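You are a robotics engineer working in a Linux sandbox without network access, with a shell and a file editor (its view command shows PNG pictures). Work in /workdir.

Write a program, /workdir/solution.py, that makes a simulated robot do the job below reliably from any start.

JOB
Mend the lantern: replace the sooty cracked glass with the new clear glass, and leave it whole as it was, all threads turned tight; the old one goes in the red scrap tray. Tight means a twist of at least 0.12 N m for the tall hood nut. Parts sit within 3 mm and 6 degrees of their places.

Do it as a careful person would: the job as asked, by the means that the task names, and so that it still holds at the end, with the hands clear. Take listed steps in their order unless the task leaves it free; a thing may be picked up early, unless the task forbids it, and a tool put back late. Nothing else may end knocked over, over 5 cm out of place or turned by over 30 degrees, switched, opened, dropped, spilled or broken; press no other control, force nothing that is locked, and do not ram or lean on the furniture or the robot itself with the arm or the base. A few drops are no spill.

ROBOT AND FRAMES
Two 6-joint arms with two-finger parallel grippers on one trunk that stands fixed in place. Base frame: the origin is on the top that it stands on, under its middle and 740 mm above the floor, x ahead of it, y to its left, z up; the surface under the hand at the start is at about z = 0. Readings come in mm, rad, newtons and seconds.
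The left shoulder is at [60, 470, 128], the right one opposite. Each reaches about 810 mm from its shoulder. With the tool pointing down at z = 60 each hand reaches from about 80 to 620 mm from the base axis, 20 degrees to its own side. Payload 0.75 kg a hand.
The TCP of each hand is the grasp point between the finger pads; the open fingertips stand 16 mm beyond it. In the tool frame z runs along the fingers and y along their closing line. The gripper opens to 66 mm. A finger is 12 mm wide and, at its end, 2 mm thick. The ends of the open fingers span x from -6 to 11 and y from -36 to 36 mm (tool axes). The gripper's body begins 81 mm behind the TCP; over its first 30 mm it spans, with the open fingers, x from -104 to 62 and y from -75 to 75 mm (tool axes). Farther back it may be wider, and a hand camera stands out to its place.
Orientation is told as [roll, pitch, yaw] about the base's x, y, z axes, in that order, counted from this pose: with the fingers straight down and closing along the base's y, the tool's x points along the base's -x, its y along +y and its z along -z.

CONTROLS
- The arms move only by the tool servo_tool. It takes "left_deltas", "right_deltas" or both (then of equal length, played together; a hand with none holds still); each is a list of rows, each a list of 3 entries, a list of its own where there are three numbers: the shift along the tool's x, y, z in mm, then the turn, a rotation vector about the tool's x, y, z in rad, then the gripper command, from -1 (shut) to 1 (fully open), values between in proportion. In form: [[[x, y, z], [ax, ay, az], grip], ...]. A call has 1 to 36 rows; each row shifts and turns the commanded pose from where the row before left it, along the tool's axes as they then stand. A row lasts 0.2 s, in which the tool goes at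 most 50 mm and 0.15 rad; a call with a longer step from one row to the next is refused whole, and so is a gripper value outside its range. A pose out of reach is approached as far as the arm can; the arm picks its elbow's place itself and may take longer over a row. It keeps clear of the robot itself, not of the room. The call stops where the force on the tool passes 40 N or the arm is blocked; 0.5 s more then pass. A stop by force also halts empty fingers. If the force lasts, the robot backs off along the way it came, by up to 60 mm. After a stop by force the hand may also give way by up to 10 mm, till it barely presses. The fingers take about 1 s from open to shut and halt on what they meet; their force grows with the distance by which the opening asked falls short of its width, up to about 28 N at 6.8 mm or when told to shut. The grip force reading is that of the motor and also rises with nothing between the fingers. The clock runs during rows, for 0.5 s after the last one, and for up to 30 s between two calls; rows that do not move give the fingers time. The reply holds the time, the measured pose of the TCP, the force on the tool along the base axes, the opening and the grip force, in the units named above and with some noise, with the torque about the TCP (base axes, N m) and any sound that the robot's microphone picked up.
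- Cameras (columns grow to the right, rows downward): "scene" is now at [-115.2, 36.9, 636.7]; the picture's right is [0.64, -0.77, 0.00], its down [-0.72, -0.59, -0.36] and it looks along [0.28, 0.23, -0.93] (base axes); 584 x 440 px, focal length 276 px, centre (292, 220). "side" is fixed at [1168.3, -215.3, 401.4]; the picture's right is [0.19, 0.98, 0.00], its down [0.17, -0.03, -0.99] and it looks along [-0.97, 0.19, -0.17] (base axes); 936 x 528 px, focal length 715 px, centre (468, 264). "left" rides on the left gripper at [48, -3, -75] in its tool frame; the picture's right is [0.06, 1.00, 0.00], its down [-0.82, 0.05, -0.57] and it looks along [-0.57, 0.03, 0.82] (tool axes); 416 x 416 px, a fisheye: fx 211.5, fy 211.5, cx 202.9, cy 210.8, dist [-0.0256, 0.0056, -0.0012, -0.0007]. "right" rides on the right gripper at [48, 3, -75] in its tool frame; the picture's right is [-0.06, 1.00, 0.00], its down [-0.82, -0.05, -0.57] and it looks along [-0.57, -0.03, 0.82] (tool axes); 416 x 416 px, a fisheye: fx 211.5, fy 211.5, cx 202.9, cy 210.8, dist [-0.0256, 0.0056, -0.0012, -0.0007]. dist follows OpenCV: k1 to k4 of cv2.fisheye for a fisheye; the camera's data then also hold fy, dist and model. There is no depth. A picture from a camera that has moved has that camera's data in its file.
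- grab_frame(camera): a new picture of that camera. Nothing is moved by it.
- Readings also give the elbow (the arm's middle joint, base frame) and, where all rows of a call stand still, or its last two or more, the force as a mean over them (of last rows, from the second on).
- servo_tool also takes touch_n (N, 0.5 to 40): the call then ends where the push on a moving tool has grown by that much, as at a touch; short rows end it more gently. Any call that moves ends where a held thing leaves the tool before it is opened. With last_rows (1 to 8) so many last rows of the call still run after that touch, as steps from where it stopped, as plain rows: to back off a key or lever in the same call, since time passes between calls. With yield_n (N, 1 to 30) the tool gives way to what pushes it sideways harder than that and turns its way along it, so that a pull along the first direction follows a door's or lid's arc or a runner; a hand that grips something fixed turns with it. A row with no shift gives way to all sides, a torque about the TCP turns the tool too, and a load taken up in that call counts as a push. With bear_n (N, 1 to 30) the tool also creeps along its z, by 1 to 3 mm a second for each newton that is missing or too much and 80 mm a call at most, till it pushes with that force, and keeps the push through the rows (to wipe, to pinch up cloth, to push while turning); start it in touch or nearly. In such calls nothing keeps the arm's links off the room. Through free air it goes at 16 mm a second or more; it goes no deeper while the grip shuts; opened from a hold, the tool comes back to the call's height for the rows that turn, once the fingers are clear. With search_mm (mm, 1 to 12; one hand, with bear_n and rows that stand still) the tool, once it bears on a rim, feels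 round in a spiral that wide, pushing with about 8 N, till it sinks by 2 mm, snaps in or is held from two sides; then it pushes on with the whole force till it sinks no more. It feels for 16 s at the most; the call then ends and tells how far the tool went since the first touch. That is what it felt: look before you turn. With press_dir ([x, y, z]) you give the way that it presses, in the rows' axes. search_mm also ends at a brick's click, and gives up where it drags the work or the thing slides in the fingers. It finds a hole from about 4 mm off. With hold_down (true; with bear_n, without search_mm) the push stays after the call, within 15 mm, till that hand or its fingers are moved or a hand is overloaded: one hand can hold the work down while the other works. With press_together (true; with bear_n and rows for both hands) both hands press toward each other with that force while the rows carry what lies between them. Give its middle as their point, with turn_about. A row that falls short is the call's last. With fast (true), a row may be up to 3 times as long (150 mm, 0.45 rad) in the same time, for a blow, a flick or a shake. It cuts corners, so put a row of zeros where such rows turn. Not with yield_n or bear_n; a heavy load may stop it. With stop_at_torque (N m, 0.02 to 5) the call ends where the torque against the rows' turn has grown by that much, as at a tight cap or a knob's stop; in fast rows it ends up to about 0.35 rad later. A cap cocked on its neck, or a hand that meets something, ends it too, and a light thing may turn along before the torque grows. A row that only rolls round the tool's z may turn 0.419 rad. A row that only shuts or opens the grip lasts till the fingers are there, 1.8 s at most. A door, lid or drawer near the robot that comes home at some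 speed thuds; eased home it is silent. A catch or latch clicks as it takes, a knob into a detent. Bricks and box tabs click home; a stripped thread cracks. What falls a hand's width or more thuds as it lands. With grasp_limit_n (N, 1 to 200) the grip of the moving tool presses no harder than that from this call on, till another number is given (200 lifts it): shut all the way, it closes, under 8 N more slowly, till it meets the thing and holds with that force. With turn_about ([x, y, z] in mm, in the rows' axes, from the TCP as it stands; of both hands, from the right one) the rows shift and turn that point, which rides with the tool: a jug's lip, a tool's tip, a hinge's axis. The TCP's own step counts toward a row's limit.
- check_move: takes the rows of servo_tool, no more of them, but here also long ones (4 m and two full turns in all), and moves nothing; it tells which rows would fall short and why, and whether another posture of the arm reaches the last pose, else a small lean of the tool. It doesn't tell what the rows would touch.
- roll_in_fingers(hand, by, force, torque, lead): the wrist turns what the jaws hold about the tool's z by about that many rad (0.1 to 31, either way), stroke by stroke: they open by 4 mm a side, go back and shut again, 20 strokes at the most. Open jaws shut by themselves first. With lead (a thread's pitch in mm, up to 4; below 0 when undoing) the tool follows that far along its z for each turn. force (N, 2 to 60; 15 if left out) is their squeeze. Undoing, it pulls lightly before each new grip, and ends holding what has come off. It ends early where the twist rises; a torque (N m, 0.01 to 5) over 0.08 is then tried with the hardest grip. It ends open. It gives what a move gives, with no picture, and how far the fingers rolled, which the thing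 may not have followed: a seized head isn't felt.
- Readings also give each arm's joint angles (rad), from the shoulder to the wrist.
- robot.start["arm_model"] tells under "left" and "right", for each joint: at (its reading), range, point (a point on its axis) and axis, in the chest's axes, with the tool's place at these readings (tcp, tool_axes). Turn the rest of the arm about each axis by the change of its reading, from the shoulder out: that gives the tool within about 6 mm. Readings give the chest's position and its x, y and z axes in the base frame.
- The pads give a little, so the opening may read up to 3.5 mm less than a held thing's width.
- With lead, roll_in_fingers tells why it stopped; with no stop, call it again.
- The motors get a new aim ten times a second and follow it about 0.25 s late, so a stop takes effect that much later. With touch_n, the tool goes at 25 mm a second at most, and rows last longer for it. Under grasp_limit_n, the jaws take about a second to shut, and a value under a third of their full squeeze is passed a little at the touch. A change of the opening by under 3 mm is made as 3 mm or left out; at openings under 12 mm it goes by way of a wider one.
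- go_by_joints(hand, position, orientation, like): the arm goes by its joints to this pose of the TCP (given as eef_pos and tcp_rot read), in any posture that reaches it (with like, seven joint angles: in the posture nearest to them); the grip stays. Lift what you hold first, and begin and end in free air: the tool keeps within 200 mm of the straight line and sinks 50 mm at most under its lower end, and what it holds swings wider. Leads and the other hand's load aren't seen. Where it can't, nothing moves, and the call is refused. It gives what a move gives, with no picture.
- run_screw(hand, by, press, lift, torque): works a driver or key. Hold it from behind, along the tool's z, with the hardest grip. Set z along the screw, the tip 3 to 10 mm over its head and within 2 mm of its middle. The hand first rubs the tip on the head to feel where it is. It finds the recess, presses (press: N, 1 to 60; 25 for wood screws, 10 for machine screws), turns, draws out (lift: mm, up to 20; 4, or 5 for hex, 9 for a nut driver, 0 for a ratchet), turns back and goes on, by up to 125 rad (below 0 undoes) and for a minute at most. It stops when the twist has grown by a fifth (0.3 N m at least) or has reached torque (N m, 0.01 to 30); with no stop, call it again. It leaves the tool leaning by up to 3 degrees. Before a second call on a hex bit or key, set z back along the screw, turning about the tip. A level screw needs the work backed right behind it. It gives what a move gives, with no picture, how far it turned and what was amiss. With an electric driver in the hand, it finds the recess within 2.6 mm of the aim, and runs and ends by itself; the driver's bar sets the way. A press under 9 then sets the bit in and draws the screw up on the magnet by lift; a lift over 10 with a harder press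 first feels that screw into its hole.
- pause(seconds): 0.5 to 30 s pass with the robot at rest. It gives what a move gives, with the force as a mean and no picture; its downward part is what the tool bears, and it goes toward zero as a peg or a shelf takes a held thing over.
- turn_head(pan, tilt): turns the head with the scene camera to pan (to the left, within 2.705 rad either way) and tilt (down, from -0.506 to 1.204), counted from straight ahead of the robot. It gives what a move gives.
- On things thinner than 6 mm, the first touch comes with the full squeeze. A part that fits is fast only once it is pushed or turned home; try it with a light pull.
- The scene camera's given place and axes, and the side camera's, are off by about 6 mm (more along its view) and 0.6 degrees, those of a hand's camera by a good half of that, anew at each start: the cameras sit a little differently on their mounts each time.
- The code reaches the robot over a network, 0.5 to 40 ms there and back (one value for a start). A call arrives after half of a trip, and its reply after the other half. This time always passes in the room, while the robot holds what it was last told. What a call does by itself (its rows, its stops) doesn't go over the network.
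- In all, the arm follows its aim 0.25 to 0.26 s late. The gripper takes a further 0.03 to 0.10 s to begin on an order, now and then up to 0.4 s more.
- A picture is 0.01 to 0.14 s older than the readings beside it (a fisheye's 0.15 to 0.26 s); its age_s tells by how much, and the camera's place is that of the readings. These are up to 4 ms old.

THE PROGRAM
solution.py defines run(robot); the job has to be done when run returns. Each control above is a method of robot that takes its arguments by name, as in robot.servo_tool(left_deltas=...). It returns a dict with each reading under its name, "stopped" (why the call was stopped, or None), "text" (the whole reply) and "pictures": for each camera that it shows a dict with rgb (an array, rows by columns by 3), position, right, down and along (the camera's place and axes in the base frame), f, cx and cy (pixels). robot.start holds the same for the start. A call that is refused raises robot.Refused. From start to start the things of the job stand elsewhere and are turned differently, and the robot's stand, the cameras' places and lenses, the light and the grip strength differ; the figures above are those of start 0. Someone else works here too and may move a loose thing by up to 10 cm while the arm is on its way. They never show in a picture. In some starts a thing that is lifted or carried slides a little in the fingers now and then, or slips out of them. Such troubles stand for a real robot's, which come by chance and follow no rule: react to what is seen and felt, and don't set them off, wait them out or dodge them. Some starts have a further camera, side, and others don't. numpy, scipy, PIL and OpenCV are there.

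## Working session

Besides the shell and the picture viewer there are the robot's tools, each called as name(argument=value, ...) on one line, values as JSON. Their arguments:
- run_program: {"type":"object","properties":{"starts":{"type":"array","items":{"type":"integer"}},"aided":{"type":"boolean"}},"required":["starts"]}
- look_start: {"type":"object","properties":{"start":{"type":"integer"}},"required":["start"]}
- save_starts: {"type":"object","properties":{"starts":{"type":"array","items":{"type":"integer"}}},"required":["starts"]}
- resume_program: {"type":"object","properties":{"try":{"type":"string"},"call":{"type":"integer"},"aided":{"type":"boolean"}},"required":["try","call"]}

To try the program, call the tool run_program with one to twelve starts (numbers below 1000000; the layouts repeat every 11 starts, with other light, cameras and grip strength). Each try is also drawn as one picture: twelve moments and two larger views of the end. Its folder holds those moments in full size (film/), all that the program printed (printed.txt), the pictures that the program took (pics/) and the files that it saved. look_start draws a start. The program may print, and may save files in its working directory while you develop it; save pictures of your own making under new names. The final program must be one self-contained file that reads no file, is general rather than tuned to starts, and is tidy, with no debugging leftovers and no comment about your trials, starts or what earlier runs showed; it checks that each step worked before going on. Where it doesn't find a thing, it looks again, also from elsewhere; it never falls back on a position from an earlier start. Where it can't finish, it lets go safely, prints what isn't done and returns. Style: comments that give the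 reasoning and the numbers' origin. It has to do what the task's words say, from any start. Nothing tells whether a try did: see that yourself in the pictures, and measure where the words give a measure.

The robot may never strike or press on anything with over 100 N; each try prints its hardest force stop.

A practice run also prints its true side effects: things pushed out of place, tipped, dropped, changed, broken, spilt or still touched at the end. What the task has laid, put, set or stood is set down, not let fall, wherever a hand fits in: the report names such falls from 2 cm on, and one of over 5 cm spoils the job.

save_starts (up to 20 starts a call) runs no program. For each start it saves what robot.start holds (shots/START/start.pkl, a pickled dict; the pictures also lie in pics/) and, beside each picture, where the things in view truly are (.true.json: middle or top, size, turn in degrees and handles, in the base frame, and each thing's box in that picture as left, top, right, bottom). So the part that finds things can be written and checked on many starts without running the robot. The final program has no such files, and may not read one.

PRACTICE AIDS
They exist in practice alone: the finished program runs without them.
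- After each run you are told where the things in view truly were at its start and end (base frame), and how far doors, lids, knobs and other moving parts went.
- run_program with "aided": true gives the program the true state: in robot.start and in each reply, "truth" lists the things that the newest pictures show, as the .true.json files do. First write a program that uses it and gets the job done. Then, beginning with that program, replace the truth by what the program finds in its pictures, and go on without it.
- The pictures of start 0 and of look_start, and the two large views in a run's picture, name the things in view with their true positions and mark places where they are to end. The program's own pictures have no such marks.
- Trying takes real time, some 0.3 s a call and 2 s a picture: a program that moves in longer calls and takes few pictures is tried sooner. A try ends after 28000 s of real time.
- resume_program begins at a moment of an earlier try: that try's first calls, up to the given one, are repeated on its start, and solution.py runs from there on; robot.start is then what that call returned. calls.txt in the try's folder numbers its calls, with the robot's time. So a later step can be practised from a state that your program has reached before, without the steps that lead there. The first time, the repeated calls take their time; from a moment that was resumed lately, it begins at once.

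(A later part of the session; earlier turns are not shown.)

View /workdir/dev/ov0.png

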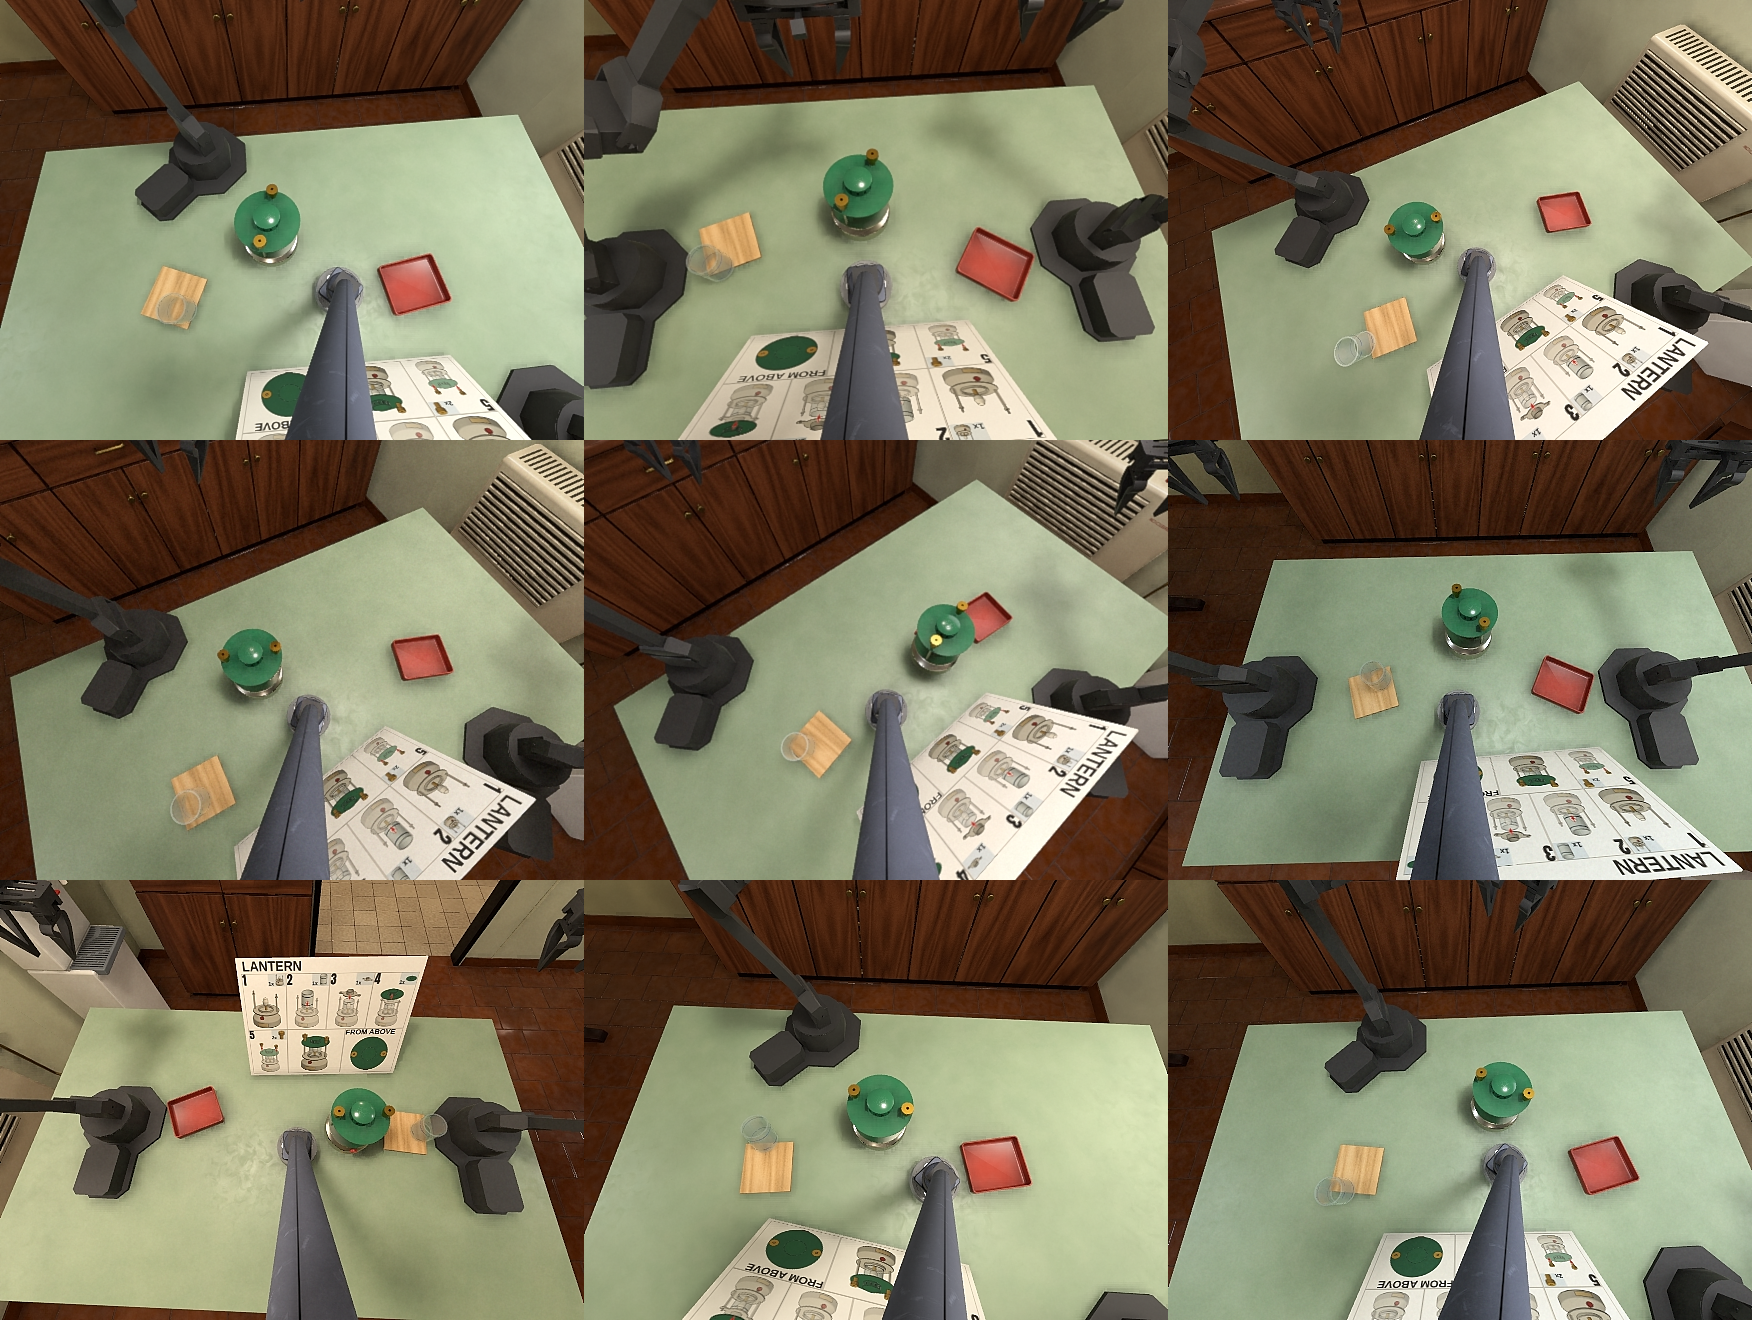

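View /workdir/dev/ov1.png

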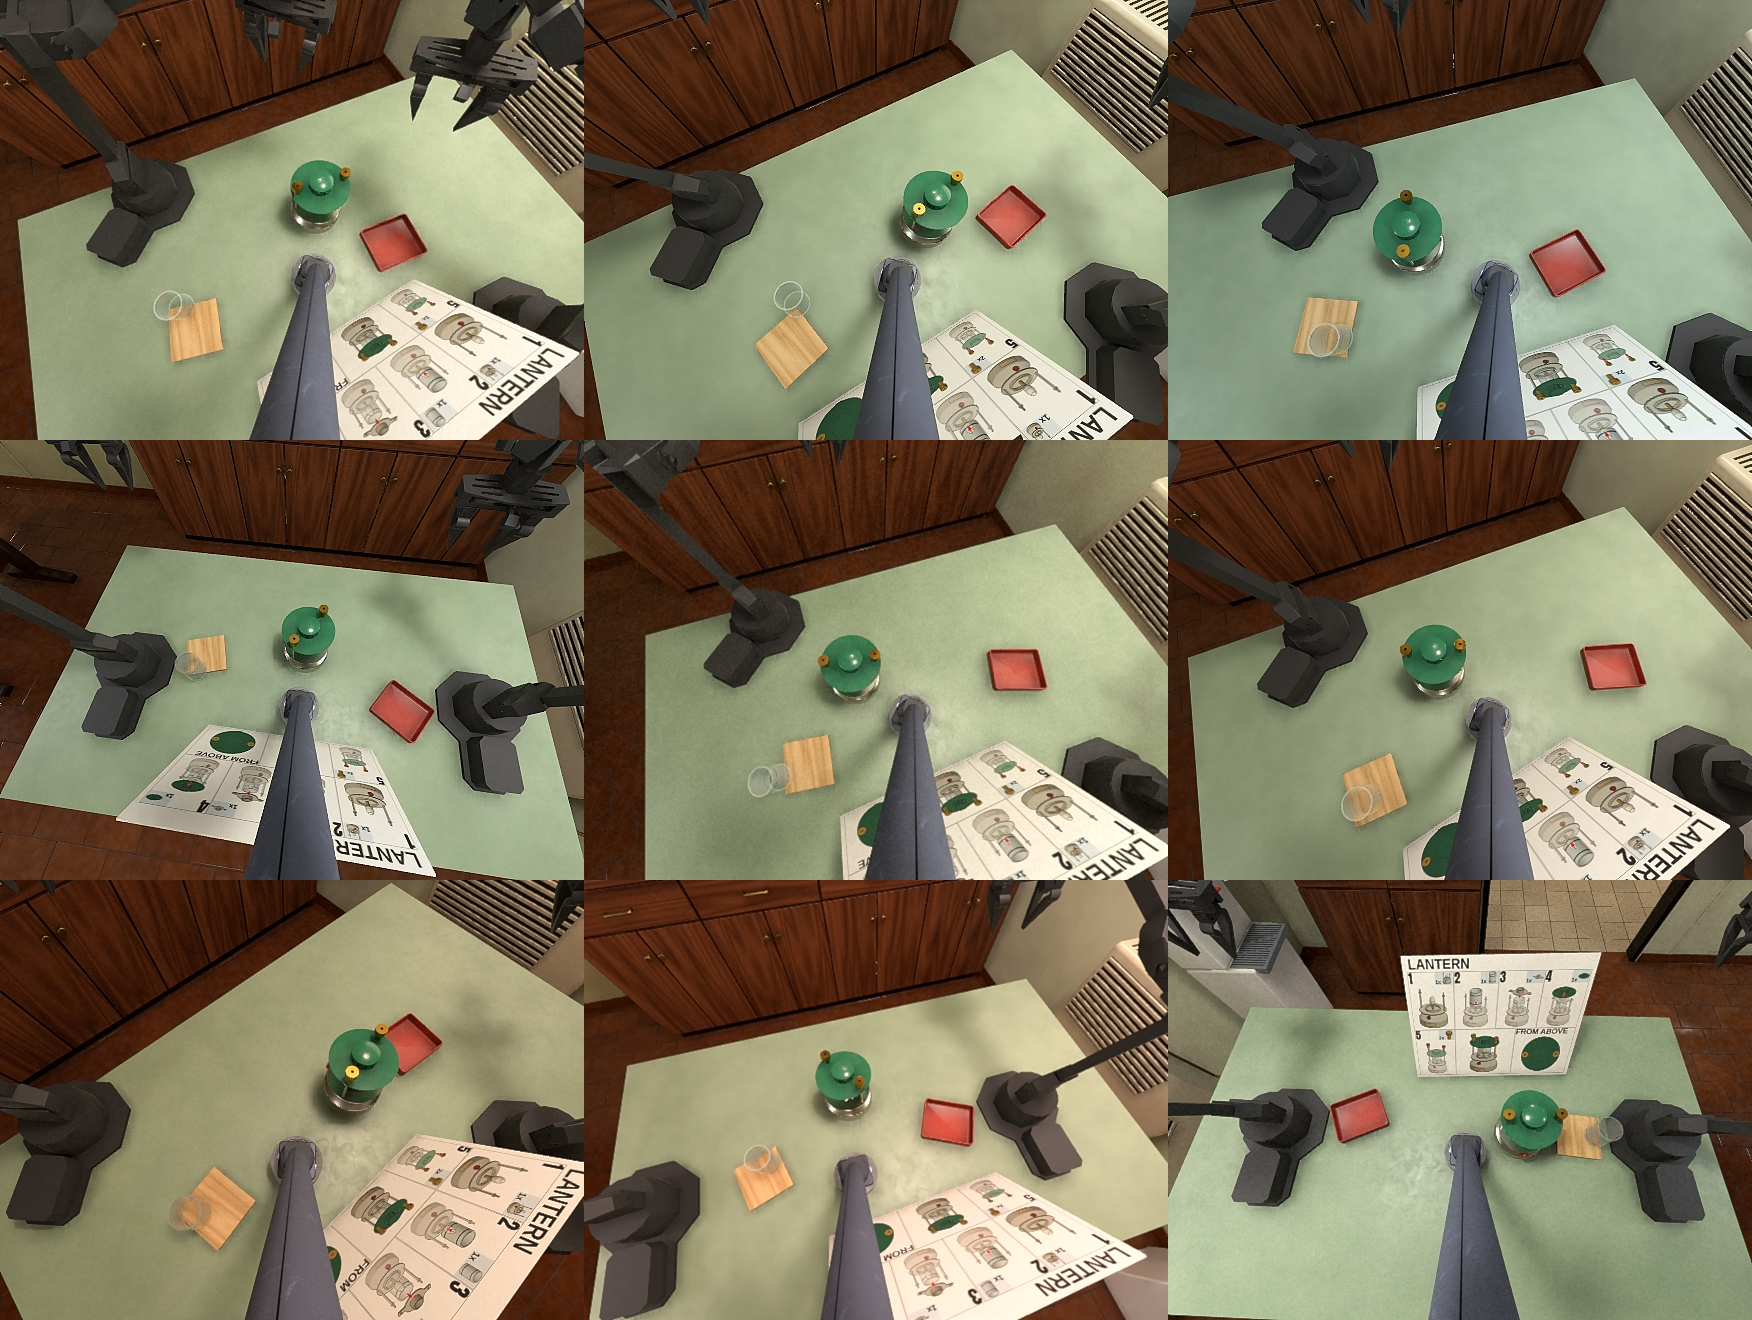

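```bash
cd /workdir; cat > dev/ov2.py <<'E'
import pickle, json, numpy as np, cv2
from PIL import Image
ims=[]
for s in range(12):
    d=pickle.load(open(f'shots/{s}/start.pkl','rb'))
    p=d['pictures']['side']
    print(s,p['position'],p['f'],p['rgb'].shape)
    ims.append(cv2.resize(p['rgb'],(624,352),interpolation=cv2.INTER_AREA))
rows=[np.hstack(ims[3*i:3*i+3]) for i in range(4)]
Image.fromarray(np.vstack(rows)).save(f'dev/ovs.png')
d=pickle.load(open(f'shots/0/start.pkl','rb'))
a=d['pictures']['side']['rgb']
Image.fromarray(np.hstack([cv2.resize(a[195:395,230:470],None,fx=4,fy=4,interpolation=cv2.INTER_CUBIC),cv2.resize(a[255:388,510:630],(720,800),interpolation=cv2.INTER_CUBIC)])).save('dev/z.png')
E
python3 dev/ov2.py
```

```text
0 [1168.3 -215.3  401.4] 715.2 (528, 936, 3)
1 [ 656.7 -782.3  377.8] 725.3 (528, 936, 3)
2 [1119.8 -337.5  410. ] 717.8 (528, 936, 3)
3 [1103.8  -38.6  449.8] 725.3 (528, 936, 3)
4 [-257.3 1172.8  588.4] 725.3 (528, 936, 3)
5 [ 546.7 1245.6  438.5] 725.3 (528, 936, 3)
6 [-1096.7 -1269.1   507.7] 725.3 (528, 936, 3)
7 [1132.8 -163.6  481.1] 719.7 (528, 936, 3)
8 [ 560.  -844.8  387.2] 725.3 (528, 936, 3)
9 [-563.6 1121.1  496.3] 725.3 (528, 936, 3)
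10 [1121.6  -40.7  489.1] 725.3 (528, 936, 3)
11 [ 986.  -414.9  552.9] 725.3 (528, 936, 3)
```

View /workdir/dev/ovs.png

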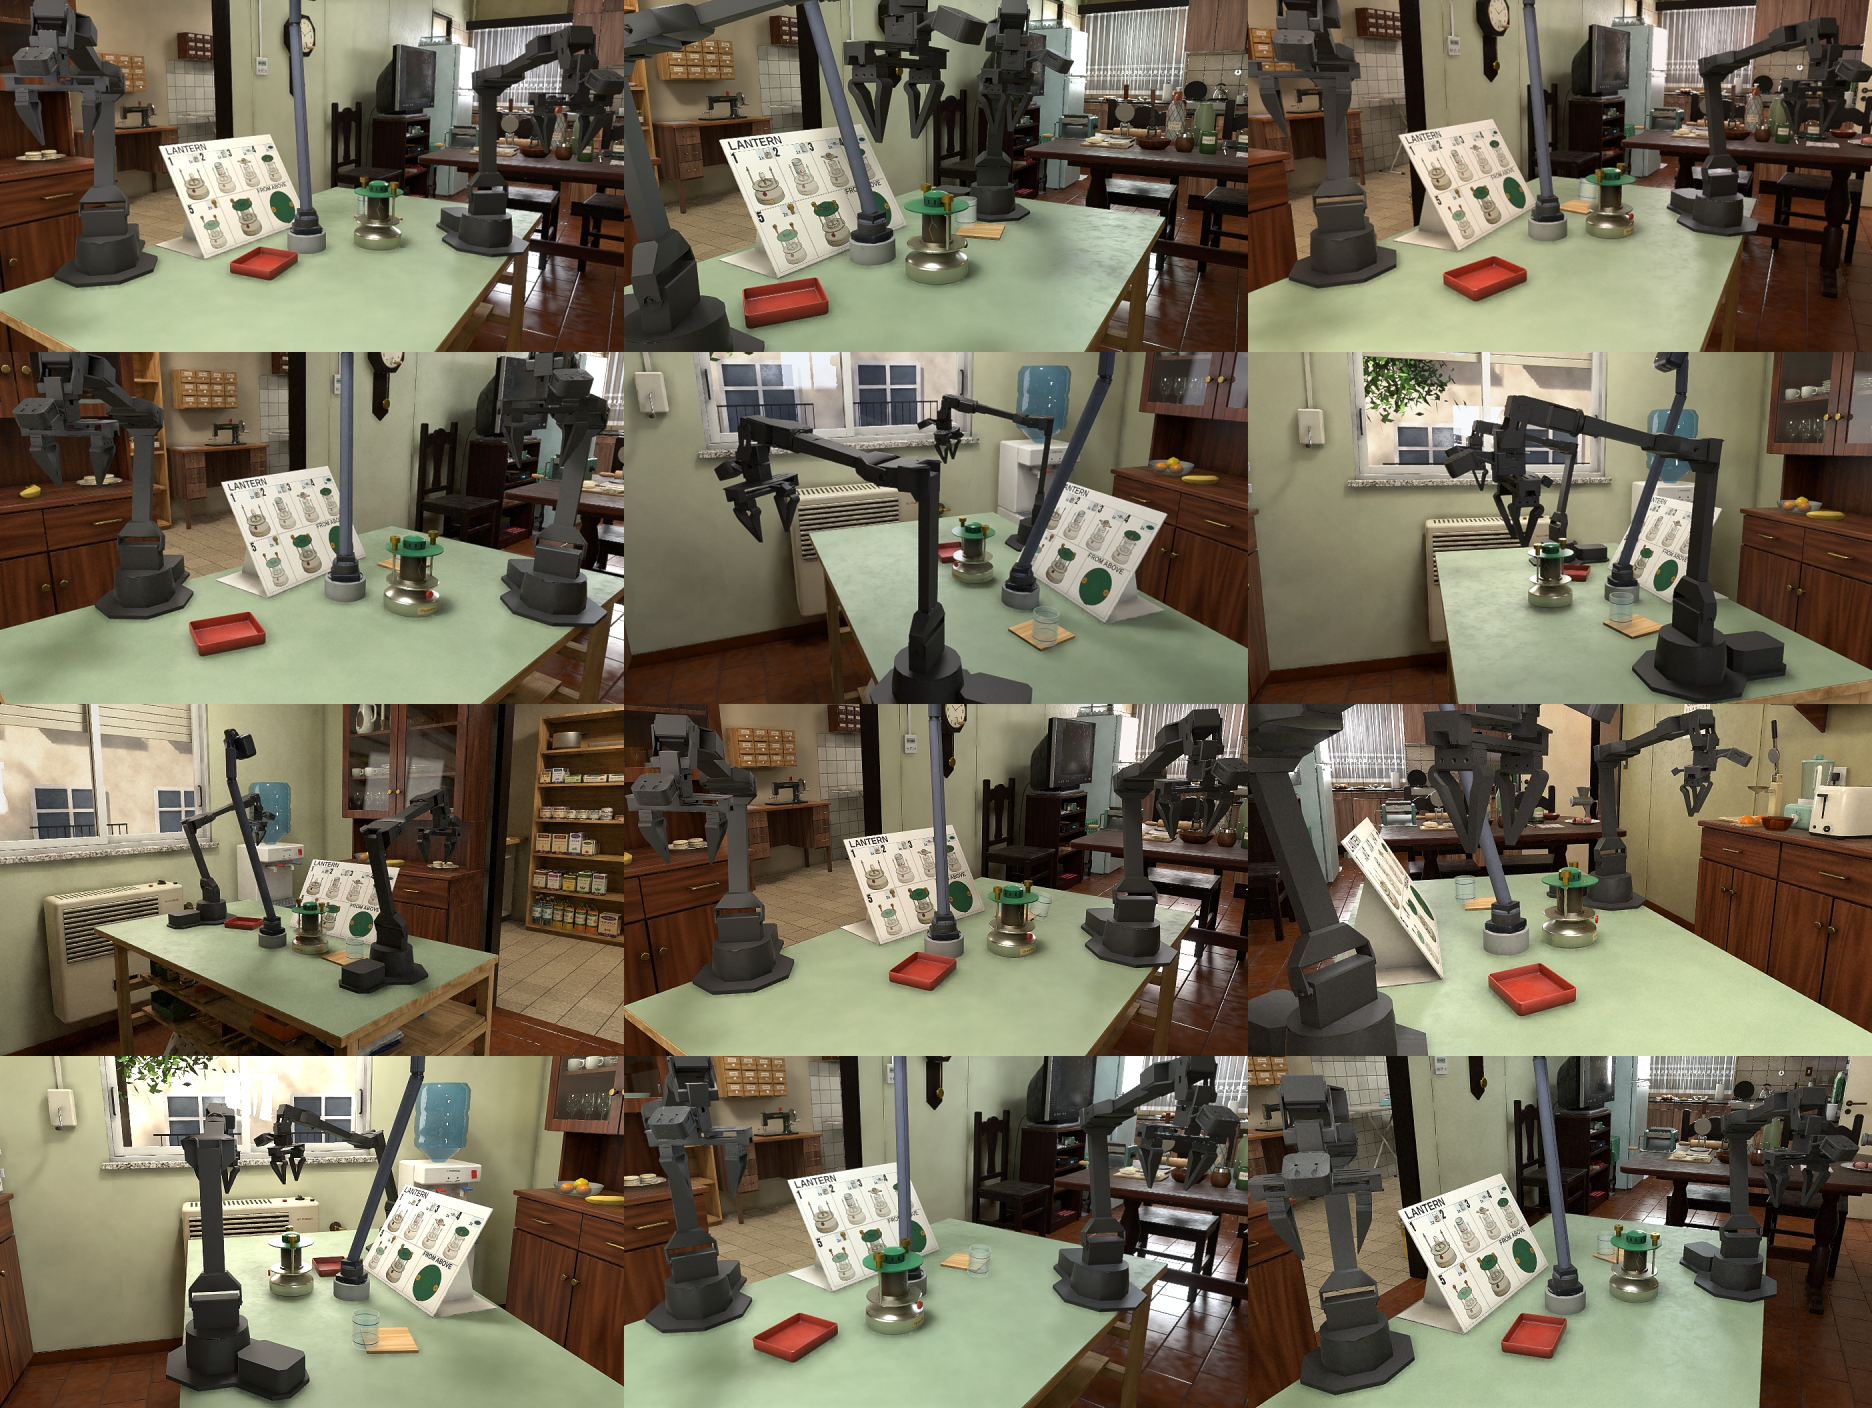

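View /workdir/dev/z.png

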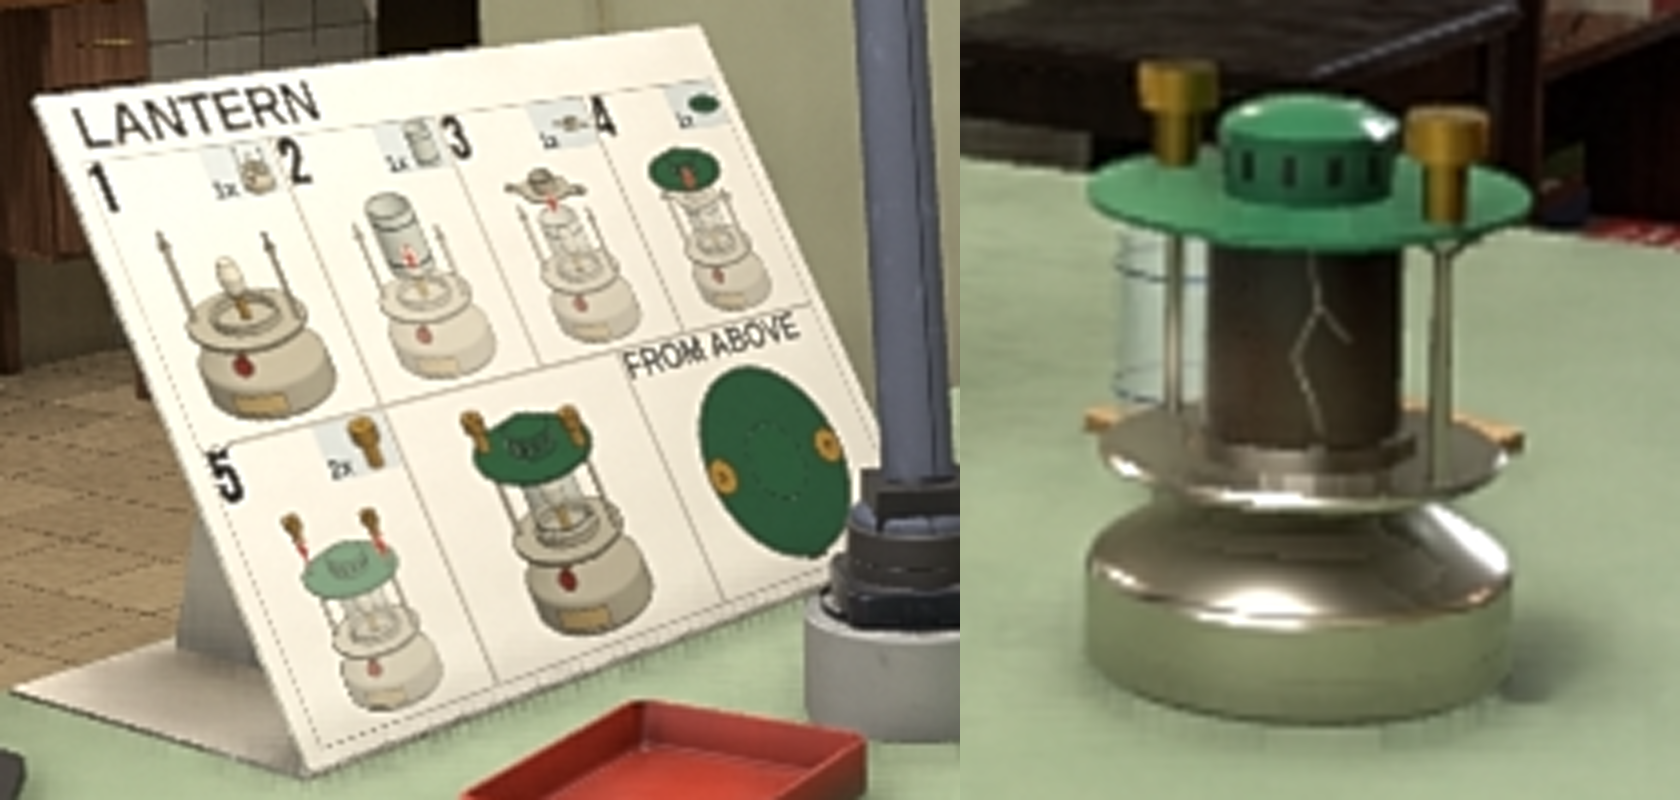

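```bash
cd /workdir; cat > dev/base0.py <<'E'
import numpy as np, pickle, time
from scipy.spatial.transform import Rotation as Rot
R0=np.diag([-1.,1,-1])
def rot_of(rpy): return Rot.from_euler('xyz',rpy).as_matrix()@R0
def rpy_of(R): return Rot.from_matrix(R@R0).as_euler('xyz')
def down(yaw,pitch=0): return Rot.from_euler('z',yaw).as_matrix()@Rot.from_euler('y',pitch).as_matrix()@R0
class Bot:
    def __init__(s,robot):
        s.r=robot; s.last=robot.start; s.grip={'left':1,'right':1}; s.log=[]
    def pose(s,h): return np.array(s.last[h+'_eef_pos'],float),rot_of(s.last[h+'_tcp_rot'])
    def rows(s,h,p,R,step=25,astep=0.12,frm=None):
        p0,Ra=frm or s.pose(h)
        rv=Rot.from_matrix(Ra.T@R).as_rotvec()
        n=int(max(1,np.ceil(np.linalg.norm(p-p0)/step),np.ceil(np.linalg.norm(rv)/astep)))
        out=[];Rc=Ra
        for i in range(n):
            out.append([list(map(float,Rc.T@(p-p0)/n)),list(map(float,rv/n)),s.grip[h]])
            Rc=Rc@Rot.from_rotvec(rv/n).as_matrix()
        return out
    def servo(s,h,rows,**k):
        t=time.time()
        for i in range(0,len(rows),36):
            s.last=s.r.servo_tool(**{h+'_deltas':rows[i:i+36]},**k)
        L=s.last
        print('  t=%.1f'%L['time_s'],h,L[h+'_eef_pos'],L[h+'_tcp_rot'],'F',L[h+'_wrist_force'],'T',L[h+'_ft_torque'],'w',L[h+'_gripper_width'],L[h+'_gripper_force'],L['stopped'],list(L.get('pictures',{})),'real %.1f'%(time.time()-t))
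        return L
    def move(s,h,p,R,**k):
        p=np.array(p,float)
        return s.servo(h,s.rows(h,p,R),**k)
    def snap(s,cam,tag=''):
        t=time.time()
        L=s.r.grab_frame(camera=cam)
        pic=dict(L['pictures'][cam])
        s.log.append((tag,cam,pic,{k:v for k,v in s.last.items() if k!='pictures'},L.get('truth')))
        print('snap',cam,tag,'real %.1f'%(time.time()-t))
        return L
    def dump(s): pickle.dump(s.log,open('log.pkl','wb'))
E
cat dev/base0.py > solution.py; cat >> solution.py <<'E'
def run(robot):
    b=Bot(robot)
    print(robot.start.get('truth'))
    print([x for x in dir(robot) if not x.startswith('__')])
    h='left'
    L=b.servo(h,[[[0,0,0],[0,0,0],1]])
    print(L['text']); print(L.keys())
    for i in range(3): b.servo(h,[[[0,0,0],[0,0,0],1]])
    for i in range(6): b.servo(h,[[[1,0,0],[0,0,0],1]])
    for i in range(6): b.servo(h,[[[-1,0,0],[0,0,0],1]])
    for i in range(4): b.servo(h,[[[0,1,0],[0,0,0],1]])
    for i in range(4): b.servo(h,[[[0,0,1],[0,0,0],1]])
    for i in range(4): b.servo(h,[[[0,0,-1],[0,0,0],1]])
    C=np.array([-1,192.])
    yaw=np.arctan2(C[1]-470,C[0]-60)
    b.move(h,[250,300,300],down(yaw/2))
    b.move(h,[C[0],C[1],260],down(yaw))
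    L=b.snap('left','a'); print(L['text']); print(L.keys()); print(L.get('truth'))
    b.snap('side')
    b.move(h,[C[0],C[1],260],down(yaw))
    b.move(h,[C[0],C[1],200],down(yaw))
    b.snap('left','b')
    b.snap('side')
    for g in (0,-0.5,-1,1):
        b.grip[h]=g
        b.servo(h,[[[0,0,0],[0,0,0],g]])
        b.snap('left','g%g'%g)
    b.move(h,[45,217,200],down(yaw))
    b.snap('left','c')
    b.move(h,[45,217,200],down(yaw+1))
    b.snap('left','d')
    b.move(h,[45,217,200],down(yaw+2))
    b.snap('left','e')
    b.snap('scene')
    b.snap('side')
    print(robot.check_move(left_deltas=[[[0,0,-300],[0,0,0],1]]))
    b.dump()
E
```

```text
(no output)
```

run_program(starts=[0], aided=true)

```text
start 0: the program ran to its end; ended at 37 s after 53 calls; force stops 0; side effects: none; picture: runs/002_start0/film.png
truly, at the start (base frame, mm): lantern tank middle [-1.0, 193.0, 75.0], turned -151.0 degrees; new clear glass middle [-242.0, 236.0, 43.0], turned 133.0 degrees; green hood middle [-1.0, 192.0, 154.0], turned -151.0 degrees; tall hood nut middle [45.0, 217.0, 157.0], turned -151.0 degrees; tall hood nut middle [-46.0, 167.0, 157.0], turned -151.0 degrees; sooty cracked glass middle [-1.0, 192.0, 101.0], turned -151.0 degrees; scrap top [121.0, -120.0, 4.0], turned 143.0 degrees
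truly, at the end (base frame, mm): lantern tank middle [-1.0, 193.0, 75.0], turned -151.0 degrees; new clear glass middle [-242.0, 236.0, 43.0], turned 133.0 degrees; green hood middle [-1.0, 192.0, 154.0], turned -151.0 degrees; tall hood nut middle [45.0, 217.0, 157.0], turned -151.0 degrees; tall hood nut middle [-46.0, 167.0, 157.0], turned -151.0 degrees; sooty cracked glass middle [-1.0, 192.0, 101.0], turned -151.0 degrees; scrap top [121.0, -120.0, 4.0], turned 143.0 degrees; spare glass board middle [-235.0, 274.0, 4.0], turned 113.0 degrees; red scrap tray middle [121.0, -120.0, 13.0], turned 143.0 degrees; lantern leaflet middle [-168.0, -169.0, 133.0], turned 133.0 degrees
.1, -0.1, 2.5] T [0.24, 0.02, -0.01] w 0.0 21.8 None [] real 0.8
snap left g-1 real 0.5
  t=31.2 left [-0.8, 189.4, 201.4] [-0.002, -0.012, -1.789] F [0.3, 0.1, 1.3] T [0.09, -0.01, -0.01] w 66.0 0.0 None [] real 1.3
snap left g1 real 0.5
  t=32.5 left [43.4, 215.3, 199.6] [-0.002, 0.002, -1.784] F [0.3, -2.7, 0.6] T [-0.21, 0.01, 0.03] w 66.0 0.1 None [] real 1.1
snap left c real 0.4
  t=34.8 left [46.2, 217.5, 199.0] [0.005, 0.004, -0.792] F [0.2, -6.3, 2.2] T [0.05, 0.08, 0.02] w 66.0 0.0 None [] real 2.0
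snap left d real 0.7
  t=37.1 left [44.8, 217.3, 199.2] [-0.002, 0.002, 0.215] F [-0.4, -0.7, -0.4] T [-0.15, -0.03, -0.04] w 66.0 0.0 None [] real 2.2
snap left e real 0.6
snap scene  real 0.4
snap side  real 0.8
{'stopped': None, 'text': 'left hand would fall short: row 1 (row 1: joint 5 at its end (1 is at the shoulder); short by 88.0 mm and 0.0 rad; no clear posture reaches the last pose from here)', 'left hand would fall short': 'row 1 (row 1: joint 5 at its end (1 is at the shoulder); short by 88.0 mm and 0.0 rad; no clear posture reaches the last pose from here)', 'truth': [{'name': 'lantern tank', 'centre': [-1.0, 193.0, 75.0], 'size': [126.0, 129.0, 149.0], 'yaw': -151.0, 'tilt': 0, 'foot_top_z': [0.0, 149.0]}, {'name': 'new clear glass', 'centre': [-242.0, 236.0, 43.0], 'size': [58.0, 58.0, 70.0], 'yaw': 133.0, 'tilt': 0, 'foot_top_z': [8.0, 78.0]}, {'name': 'green hood', 'centre': [-1.0, 192.0, 154.0], 'size': [127.0, 128.0, 29.0], 'yaw': -151.0, 'tilt': 0, 'foot_top_z': [139.0, 168.0]}, {'name': 'tall hood nut', 'centre': [45.0, 217.0, 157.0], 'size': [22.0, 22.0, 30.0], 'yaw': -151.0, 'tilt': 0, 'foot_top_z': [142.0, 172.0]}, {'name': 'tall hood nut', 'centre': [-46.0, 167.0, 157.0], 'size': [22.0, 22.0, 30.0], 'yaw': -151.0, 'tilt': 0, 'foot_top_z': [142.0, 172.0]}, {'name': 'sooty cracked glass', 'centre': [-1.0, 192.0, 101.0], 'size': [58.0, 58.0, 70.0], 'yaw': -151.0, 'tilt': 0, 'foot_top_z': [66.0, 136.0]}, {'name': 'scrap', 'top': [121.0, -120.0, 4.0], 'size': [124.0, 104.0], 'yaw': 143.0}, {'name': 'spare glass board', 'centre': [-235.0, 274.0, 4.0], 'size': [110.0, 110.0, 8.0], 'yaw': 113.0, 'tilt': 0, 'foot_top_z': [0.0, 8.0]}, {'name': 'red scrap tray', 'centre': [121.0, -120.0, 13.0], 'size': [130.0, 110.0, 25.0], 'yaw': 143.0, 'tilt': 0, 'foot_top_z':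 [0.0, 25.0]}, {'name': 'lantern leaflet', 'centre': [-168.0, -169.0, 133.0], 'size': [420.0, 193.0, 265.0], 'yaw': 133.0, 'tilt': 0, 'foot_top_z': [0.0, 265.0]}], 'pictures': {}}
```

```bash
cd /workdir; ls runs/002_start0 runs/002_start0/*/ | head -80; cut -c1-420 runs/002_start0/printed.txt | head -90; head -5 runs/002_start0/calls.txt | cut -c1-300
```

```text
runs/002_start0:
calls.txt
film
film.png
log.pkl
pics
printed.txt
solution.py

runs/002_start0/film/:
00_0s.png
01_6s.png
02_6s.png
03_11s.png
04_17s.png
05_25s.png
06_25s.png
07_30s.png
08_35s.png
09_37s.png
10_37s.png
11_37s.png

runs/002_start0/pics/:
000_left.json
000_left.png
000_right.json
000_right.png
000_scene.json
000_scene.png
000_side.json
000_side.png
035_left.json
035_left.png
036_side.json
036_side.png
039_left.json
039_left.png
040_side.json
040_side.png
042_left.json
042_left.png
044_left.json
044_left.png
047_left.json
047_left.png
049_left.json
049_left.png
051_left.json
051_left.png
054_left.json
054_left.png
056_left.json
056_left.png
057_scene.json
057_scene.png
058_side.json
058_side.png
[{'name': 'lantern tank', 'centre': [-1.0, 193.0, 75.0], 'size': [126.0, 129.0, 149.0], 'yaw': -151.0, 'tilt': 0, 'foot_top_z': [0.0, 149.0]}, {'name': 'new clear glass', 'centre': [-242.0, 236.0, 43.0], 'size': [58.0, 58.0, 70.0], 'yaw': 133.0, 'tilt': 0, 'foot_top_z': [8.0, 78.0]}, {'name': 'green hood', 'centre': [-1.0, 192.0, 154.0], 'size': [127.0, 128.0, 29.0], 'yaw': -151.0, 'tilt': 0, 'foot_top_z': [139.0, 16
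['Refused', '_answer', '_n', 'start']
  t=0.8 left [367.9, 435.7, 297.8] [0.0, 0.014, -0.002] F [-2.4, 1.0, -2.4] T [-0.02, -0.22, 0.01] w 66.0 0.0 None [] real 0.8
time_s: 0.8
left_eef_pos: [367.9, 435.7, 297.8]
left_tcp_rot: [0.0, 0.014, -0.002]
left_wrist_force: [-2.4, 1.0, -2.4]
left_mean force: [-2.23, 0.22, -2.56]
left_ft_torque: [-0.02, -0.22, 0.01]
left_gripper_width: 66.0
left_gripper_force: 0.0
left_joint angles: [0.11, -0.131, 0.0, 1.487, 0.002, 1.801, 0.106]
left_elbow: [80.0, 468.1, 433.1]
right_eef_pos: [300.8, -469.8, 325.4]
right_tcp_rot: [-0.002, 0.01, 0.004]
right_wrist_force: [0.1, -0.1, 0.4]
right_mean force: [-0.04, -0.19, 0.47]
right_ft_torque: [0.08, 0.03, 0.0]
right_gripper_width: 66.0
right_gripper_force: 0.1
right_joint angles: [0.002, -0.333, 0.0, 1.585, -0.002, 1.901, -0.003]
right_elbow: [18.0, -470.1, 431.1]
left joints allow a turn about the tool's z of: [3.142, -2.793]
chest position: [0.0, 0.1, 127.9]
chest axes: [[1.0, 0.0, 0.0], [0.0, 1.0, 0.0], [0.0, 0.0, 1.0]]
head pan, tilt: [0.689, 1.201]
dict_keys(['stopped', 'text', 'time_s', 'left_eef_pos', 'left_tcp_rot', 'left_wrist_force', 'left_mean force', 'left_ft_torque', 'left_gripper_width', 'left_gripper_force', 'left_joint angles', 'left_elbow', 'right_eef_pos', 'right_tcp_rot', 'right_wrist_force', 'right_mean force', 'right_ft_torque', 'right_gripper_width', 'right_gripper_force', 'right_joint angles', 'right_elbow', "left joints allow a turn about the
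  t=1.5 left [368.0, 435.7, 297.8] [0.0, 0.014, -0.002] F [-2.8, 1.2, -2.7] T [-0.04, -0.23, 0.01] w 66.0 0.0 None [] real 0.7
  t=2.2 left [368.0, 435.7, 297.9] [0.0, 0.014, -0.002] F [-2.5, 0.6, -3.6] T [-0.03, -0.19, 0.02] w 66.0 0.0 None [] real 0.7
  t=2.9 left [368.0, 435.7, 297.9] [0.0, 0.014, -0.002] F [-2.4, 0.6, -2.8] T [-0.02, -0.2, -0.02] w 66.0 0.0 None [] real 0.7
  t=3.6 left [368.0, 435.7, 298.0] [0.0, 0.014, -0.002] F [-1.2, 1.0, -2.2] T [-0.01, -0.25, 0.0] w 66.0 0.0 None [] real 0.7
  t=4.3 left [367.8, 435.7, 297.5] [0.0, 0.016, -0.002] F [5.0, -0.2, 4.0] T [0.0, -0.01, 0.01] w 66.0 0.1 None [] real 0.6
  t=5.0 left [367.6, 435.7, 297.3] [0.0, 0.016, -0.002] F [5.5, -1.0, 3.8] T [-0.03, -0.1, 0.03] w 66.0 0.1 None [] real 0.6
  t=5.7 left [367.2, 435.9, 296.8] [0.0, 0.017, -0.002] F [5.3, -0.2, 3.8] T [-0.04, -0.02, 0.01] w 66.0 0.1 None [] real 0.6
  t=6.4 left [365.8, 436.1, 295.8] [0.002, 0.021, -0.002] F [6.6, -0.9, 3.5] T [-0.02, -0.02, 0.02] w 66.0 0.1 None [] real 0.8
  t=7.1 left [365.0, 436.1, 296.3] [0.0, 0.019, -0.002] F [7.7, -2.1, 2.9] T [0.01, -0.11, 0.02] w 66.0 0.0 None [] real 0.6
  t=7.8 left [364.9, 436.1, 296.4] [0.0, 0.019, -0.002] F [2.8, -0.7, 0.1] T [-0.01, -0.08, -0.02] w 66.0 0.0 None [] real 0.6
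  t=8.5 left [364.8, 436.1, 296.4] [0.0, 0.019, -0.002] F [-0.1, -0.1, -2.1] T [-0.04, -0.06, 0.03] w 66.0 0.1 None [] real 0.6
  t=9.2 left [364.9, 436.1, 296.5] [0.0, 0.019, -0.002] F [-2.6, 0.5, -2.3] T [-0.06, -0.06, -0.03] w 66.0 0.0 None [] real 0.6
  t=9.9 left [365.1, 436.1, 296.9] [0.0, 0.017, -0.002] F [-4.8, 0.8, -3.0] T [0.02, -0.09, 0.04] w 66.0 0.0 None [] real 0.6
  t=10.6 left [365.4, 436.1, 296.9] [0.0, 0.017, -0.002] F [-4.9, 0.7, -4.8] T [-0.02, -0.01, -0.01] w 66.0 0.0 None [] real 0.7
  t=11.3 left [366.4, 435.9, 296.8] [0.0, 0.017, -0.002] F [-5.9, 0.9, -3.8] T [0.0, 0.0, 0.02] w 66.0 0.1 None [] real 0.6
  t=12.0 left [366.5, 436.2, 296.9] [0.0, 0.017, -0.002] F [-4.6, 0.1, -2.9] T [0.03, -0.02, 0.04] w 66.0 0.0 None [] real 0.9
  t=12.7 left [366.7, 436.8, 297.0] [0.0, 0.017, -0.002] F [-4.4, 0.5, -3.3] T [-0.04, 0.02, 0.03] w 66.0 0.0 None [] real 0.7
  t=13.4 left [366.8, 437.4, 297.3] [0.0, 0.017, -0.002] F [-5.3, -1.0, -2.9] T [0.01, -0.07, 0.02] w 66.0 0.0 None [] real 0.7
  t=14.1 left [367.0, 438.7, 297.4] [0.0, 0.016, -0.002] F [-2.2, -0.8, -2.2] T [0.02, -0.03, 0.03] w 66.0 0.0 None [] real 0.7
  t=14.8 left [367.5, 439.1, 297.4] [0.0, 0.014, -0.002] F [1.4, -0.5, 2.8] T [0.01, 0.22, 0.01] w 66.0 0.1 None [] real 0.7
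  t=15.5 left [367.6, 439.3, 297.1] [0.0, 0.014, -0.002] F [0.3, -0.7, 2.1] T [-0.01, 0.2, 0.0] w 66.0 0.0 None [] real 0.7
  t=16.2 left [368.1, 439.3, 296.9] [0.0, 0.012, -0.002] F [1.4, 0.6, 3.2] T [-0.03, 0.2, 0.02] w 66.0 0.0 None [] real 0.7
  t=16.9 left [368.1, 439.3, 296.7] [0.0, 0.012, -0.002] F [2.6, -1.2, 4.1] T [0.02, 0.24, 0.0] w 66.0 0.1 None [] real 0.7
  t=17.6 left [368.1, 439.3, 296.6] [0.0, 0.012, -0.002] F [1.3, -0.6, 3.4] T [0.06, 0.22, 0.02] w 66.0 0.1 None [] real 0.8
  t=18.3 left [368.1, 439.3, 296.6] [0.0, 0.012, -0.002] F [-1.0, -0.4, -0.8] T [-0.05, -0.14, 0.03] w 66.0 0.1 None [] real 0.6
  t=19.0 left [367.8, 439.4, 296.6] [0.0, 0.014, -0.002] F [-3.4, 0.9, -3.3] T [-0.01, -0.23, 0.0] w 66.0 0.0 None [] real 0.6
  t=19.7 left [367.2, 439.4, 296.7] [0.0, 0.018, -0.002] F [-4.4, 0.8, -4.8] T [-0.02, -0.24, -0.02] w 66.0 0.2 None [] real 0.7
  t=21.8 left [252.8, 299.4, 298.3] [0.007, 0.002, -0.889] F [3.2, -2.4, 1.3] T [-0.04, 0.06, -0.03] w 66.0 0.1 None [] real 1.8
  t=24.7 left [-3.5, 197.3, 257.0] [0.017, 0.019, -1.789] F [1.5, 5.2, -3.0] T [0.15, -0.03, -0.04] w 66.0 0.0 None [] real 2.4
snap left a real 0.7
taken
dict_keys(['stopped', 'text', 'taken', 'truth', 'pictures'])
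[{'name': 'lantern tank', 'centre': [-1.0, 193.0, 75.0], 'size': [126.0, 129.0, 149.0], 'yaw': -151.0, 'tilt': 0, 'foot_top_z': [0.0, 149.0]}, {'name': 'new clear glass', 'centre': [-242.0, 236.0, 43.0], 'size': [58.0, 58.0, 70.0], 'yaw': 133.0, 'tilt': 0, 'foot_top_z': [8.0, 78.0]}, {'name': 'green hood', 'centre': [-1.0, 192.0, 154.0], 'size': [127.0, 128.0, 29.0], 'yaw': -151.0, 'tilt': 0, 'foot_top_z': [139.0, 16
snap side  real 0.6
  t=25.5 left [-0.7, 191.3, 259.6] [0.002, 0.0, -1.787] F [1.4, 5.7, -2.7] T [0.17, -0.18, 0.05] w 66.0 0.1 None [] real 0.7
  t=26.6 left [-0.8, 189.2, 203.7] [0.0, -0.014, -1.789] F [0.4, 0.3, 3.3] T [0.15, -0.12, -0.03] w 66.0 0.1 None [] real 1.0
snap left b real 0.5
snap side  real 0.6
  t=27.9 left [-0.9, 189.3, 202.6] [-0.002, -0.012, -1.789] F [-0.9, -0.9, 2.9] T [0.17, -0.08, 0.03] w 32.9 0.0 None [] real 1.2
snap left g0 real 0.5
  t=28.8 left [-0.9, 189.0, 202.5] [-0.002, -0.014, -1.789] F [-0.5, -1.6, 2.1] T [0.21, 0.02, -0.01] w 17.0 0.1 None [] real 0.9
snap left g-0.5 real 0.5
  t=29.7 left [-0.8, 189.4, 201.5] [-0.002, -0.012, -1.789] F [-0.1, -0.1, 2.5] T [0.24, 0.02, -0.01] w 0.0 21.8 None [] real 0.8
snap left g-1 real 0.5
  t=31.2 left [-0.8, 189.4, 201.4] [-0.002, -0.012, -1.789] F [0.3, 0.1, 1.3] T [0.09, -0.01, -0.01] w 66.0 0.0 None [] real 1.3
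snap left g1 real 0.5
  t=32.5 left [43.4, 215.3, 199.6] [-0.002, 0.002, -1.784] F [0.3, -2.7, 0.6] T [-0.21, 0.01, 0.03] w 66.0 0.1 None [] real 1.1
snap left c real 0.4
  t=34.8 left [46.2, 217.5, 199.0] [0.005, 0.004, -0.792] F [0.2, -6.3, 2.2] T [0.05, 0.08, 0.02] w 66.0 0.0 None [] real 2.0
snap left d real 0.7
  t=37.1 left [44.8, 217.3, 199.2] [-0.002, 0.002, 0.215] F [-0.4, -0.7, -0.4] T [-0.15, -0.03, -0.04] w 66.0 0.0 None [] real 2.2
snap left e real 0.6
snap scene  real 0.4
snap side  real 0.8
{'stopped': None, 'text': 'left hand would fall short: row 1 (row 1: joint 5 at its end (1 is at the shoulder); short by 88.0 mm and 0.0 rad; no clear posture reaches the last pose from here)', 'left hand would fall short': 'row 1 (row 1: joint 5 at its end (1 is at the shoulder); short by 88.0 mm and 0.0 rad; no clear posture reaches the last pose from here)', 'truth': [{'name': 'lantern tank', 'centre': [-1.0, 193.
1 0.8 s servo_tool
2 1.5 s servo_tool
3 2.2 s servo_tool
4 2.9 s servo_tool
5 3.6 s servo_tool
```

```bash
cd /workdir; cat > dev/mont.py <<'E'
import sys,glob,numpy as np,cv2
from PIL import Image
def mont(ims,cols,out,labels=None):
    h=max(i.shape[0] for i in ims); w=max(i.shape[1] for i in ims)
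    rows=-(-len(ims)//cols)
    M=np.zeros((rows*h,cols*w,3),np.uint8)
    for k,i in enumerate(ims):
        i=np.ascontiguousarray(i).copy()
        if labels: cv2.putText(i,str(labels[k]),(3,14),0,0.5,(255,255,0),1,cv2.LINE_AA)
        M[k//cols*h:k//cols*h+i.shape[0],k%cols*w:k%cols*w+i.shape[1]]=i
    Image.fromarray(M).save(out)
if __name__=='__main__':
    run,cols,scale=sys.argv[1],int(sys.argv[2]),float(sys.argv[3])
    fs=[]
    for a in sys.argv[4:]: fs+=sorted(glob.glob(f'{run}/pics/{a}*.png'))
    ims=[cv2.resize(np.array(Image.open(f).convert('RGB')),None,fx=scale,fy=scale,interpolation=cv2.INTER_CUBIC if scale>1 else cv2.INTER_AREA) for f in fs]
    mont(ims,cols,'dev/m.png',[f.split('/')[-1][:-4] for f in fs])
E
python3 dev/mont.py runs/002_start0 3 1.5 035 039 047 051 054 056
```

```text
(no output)
```

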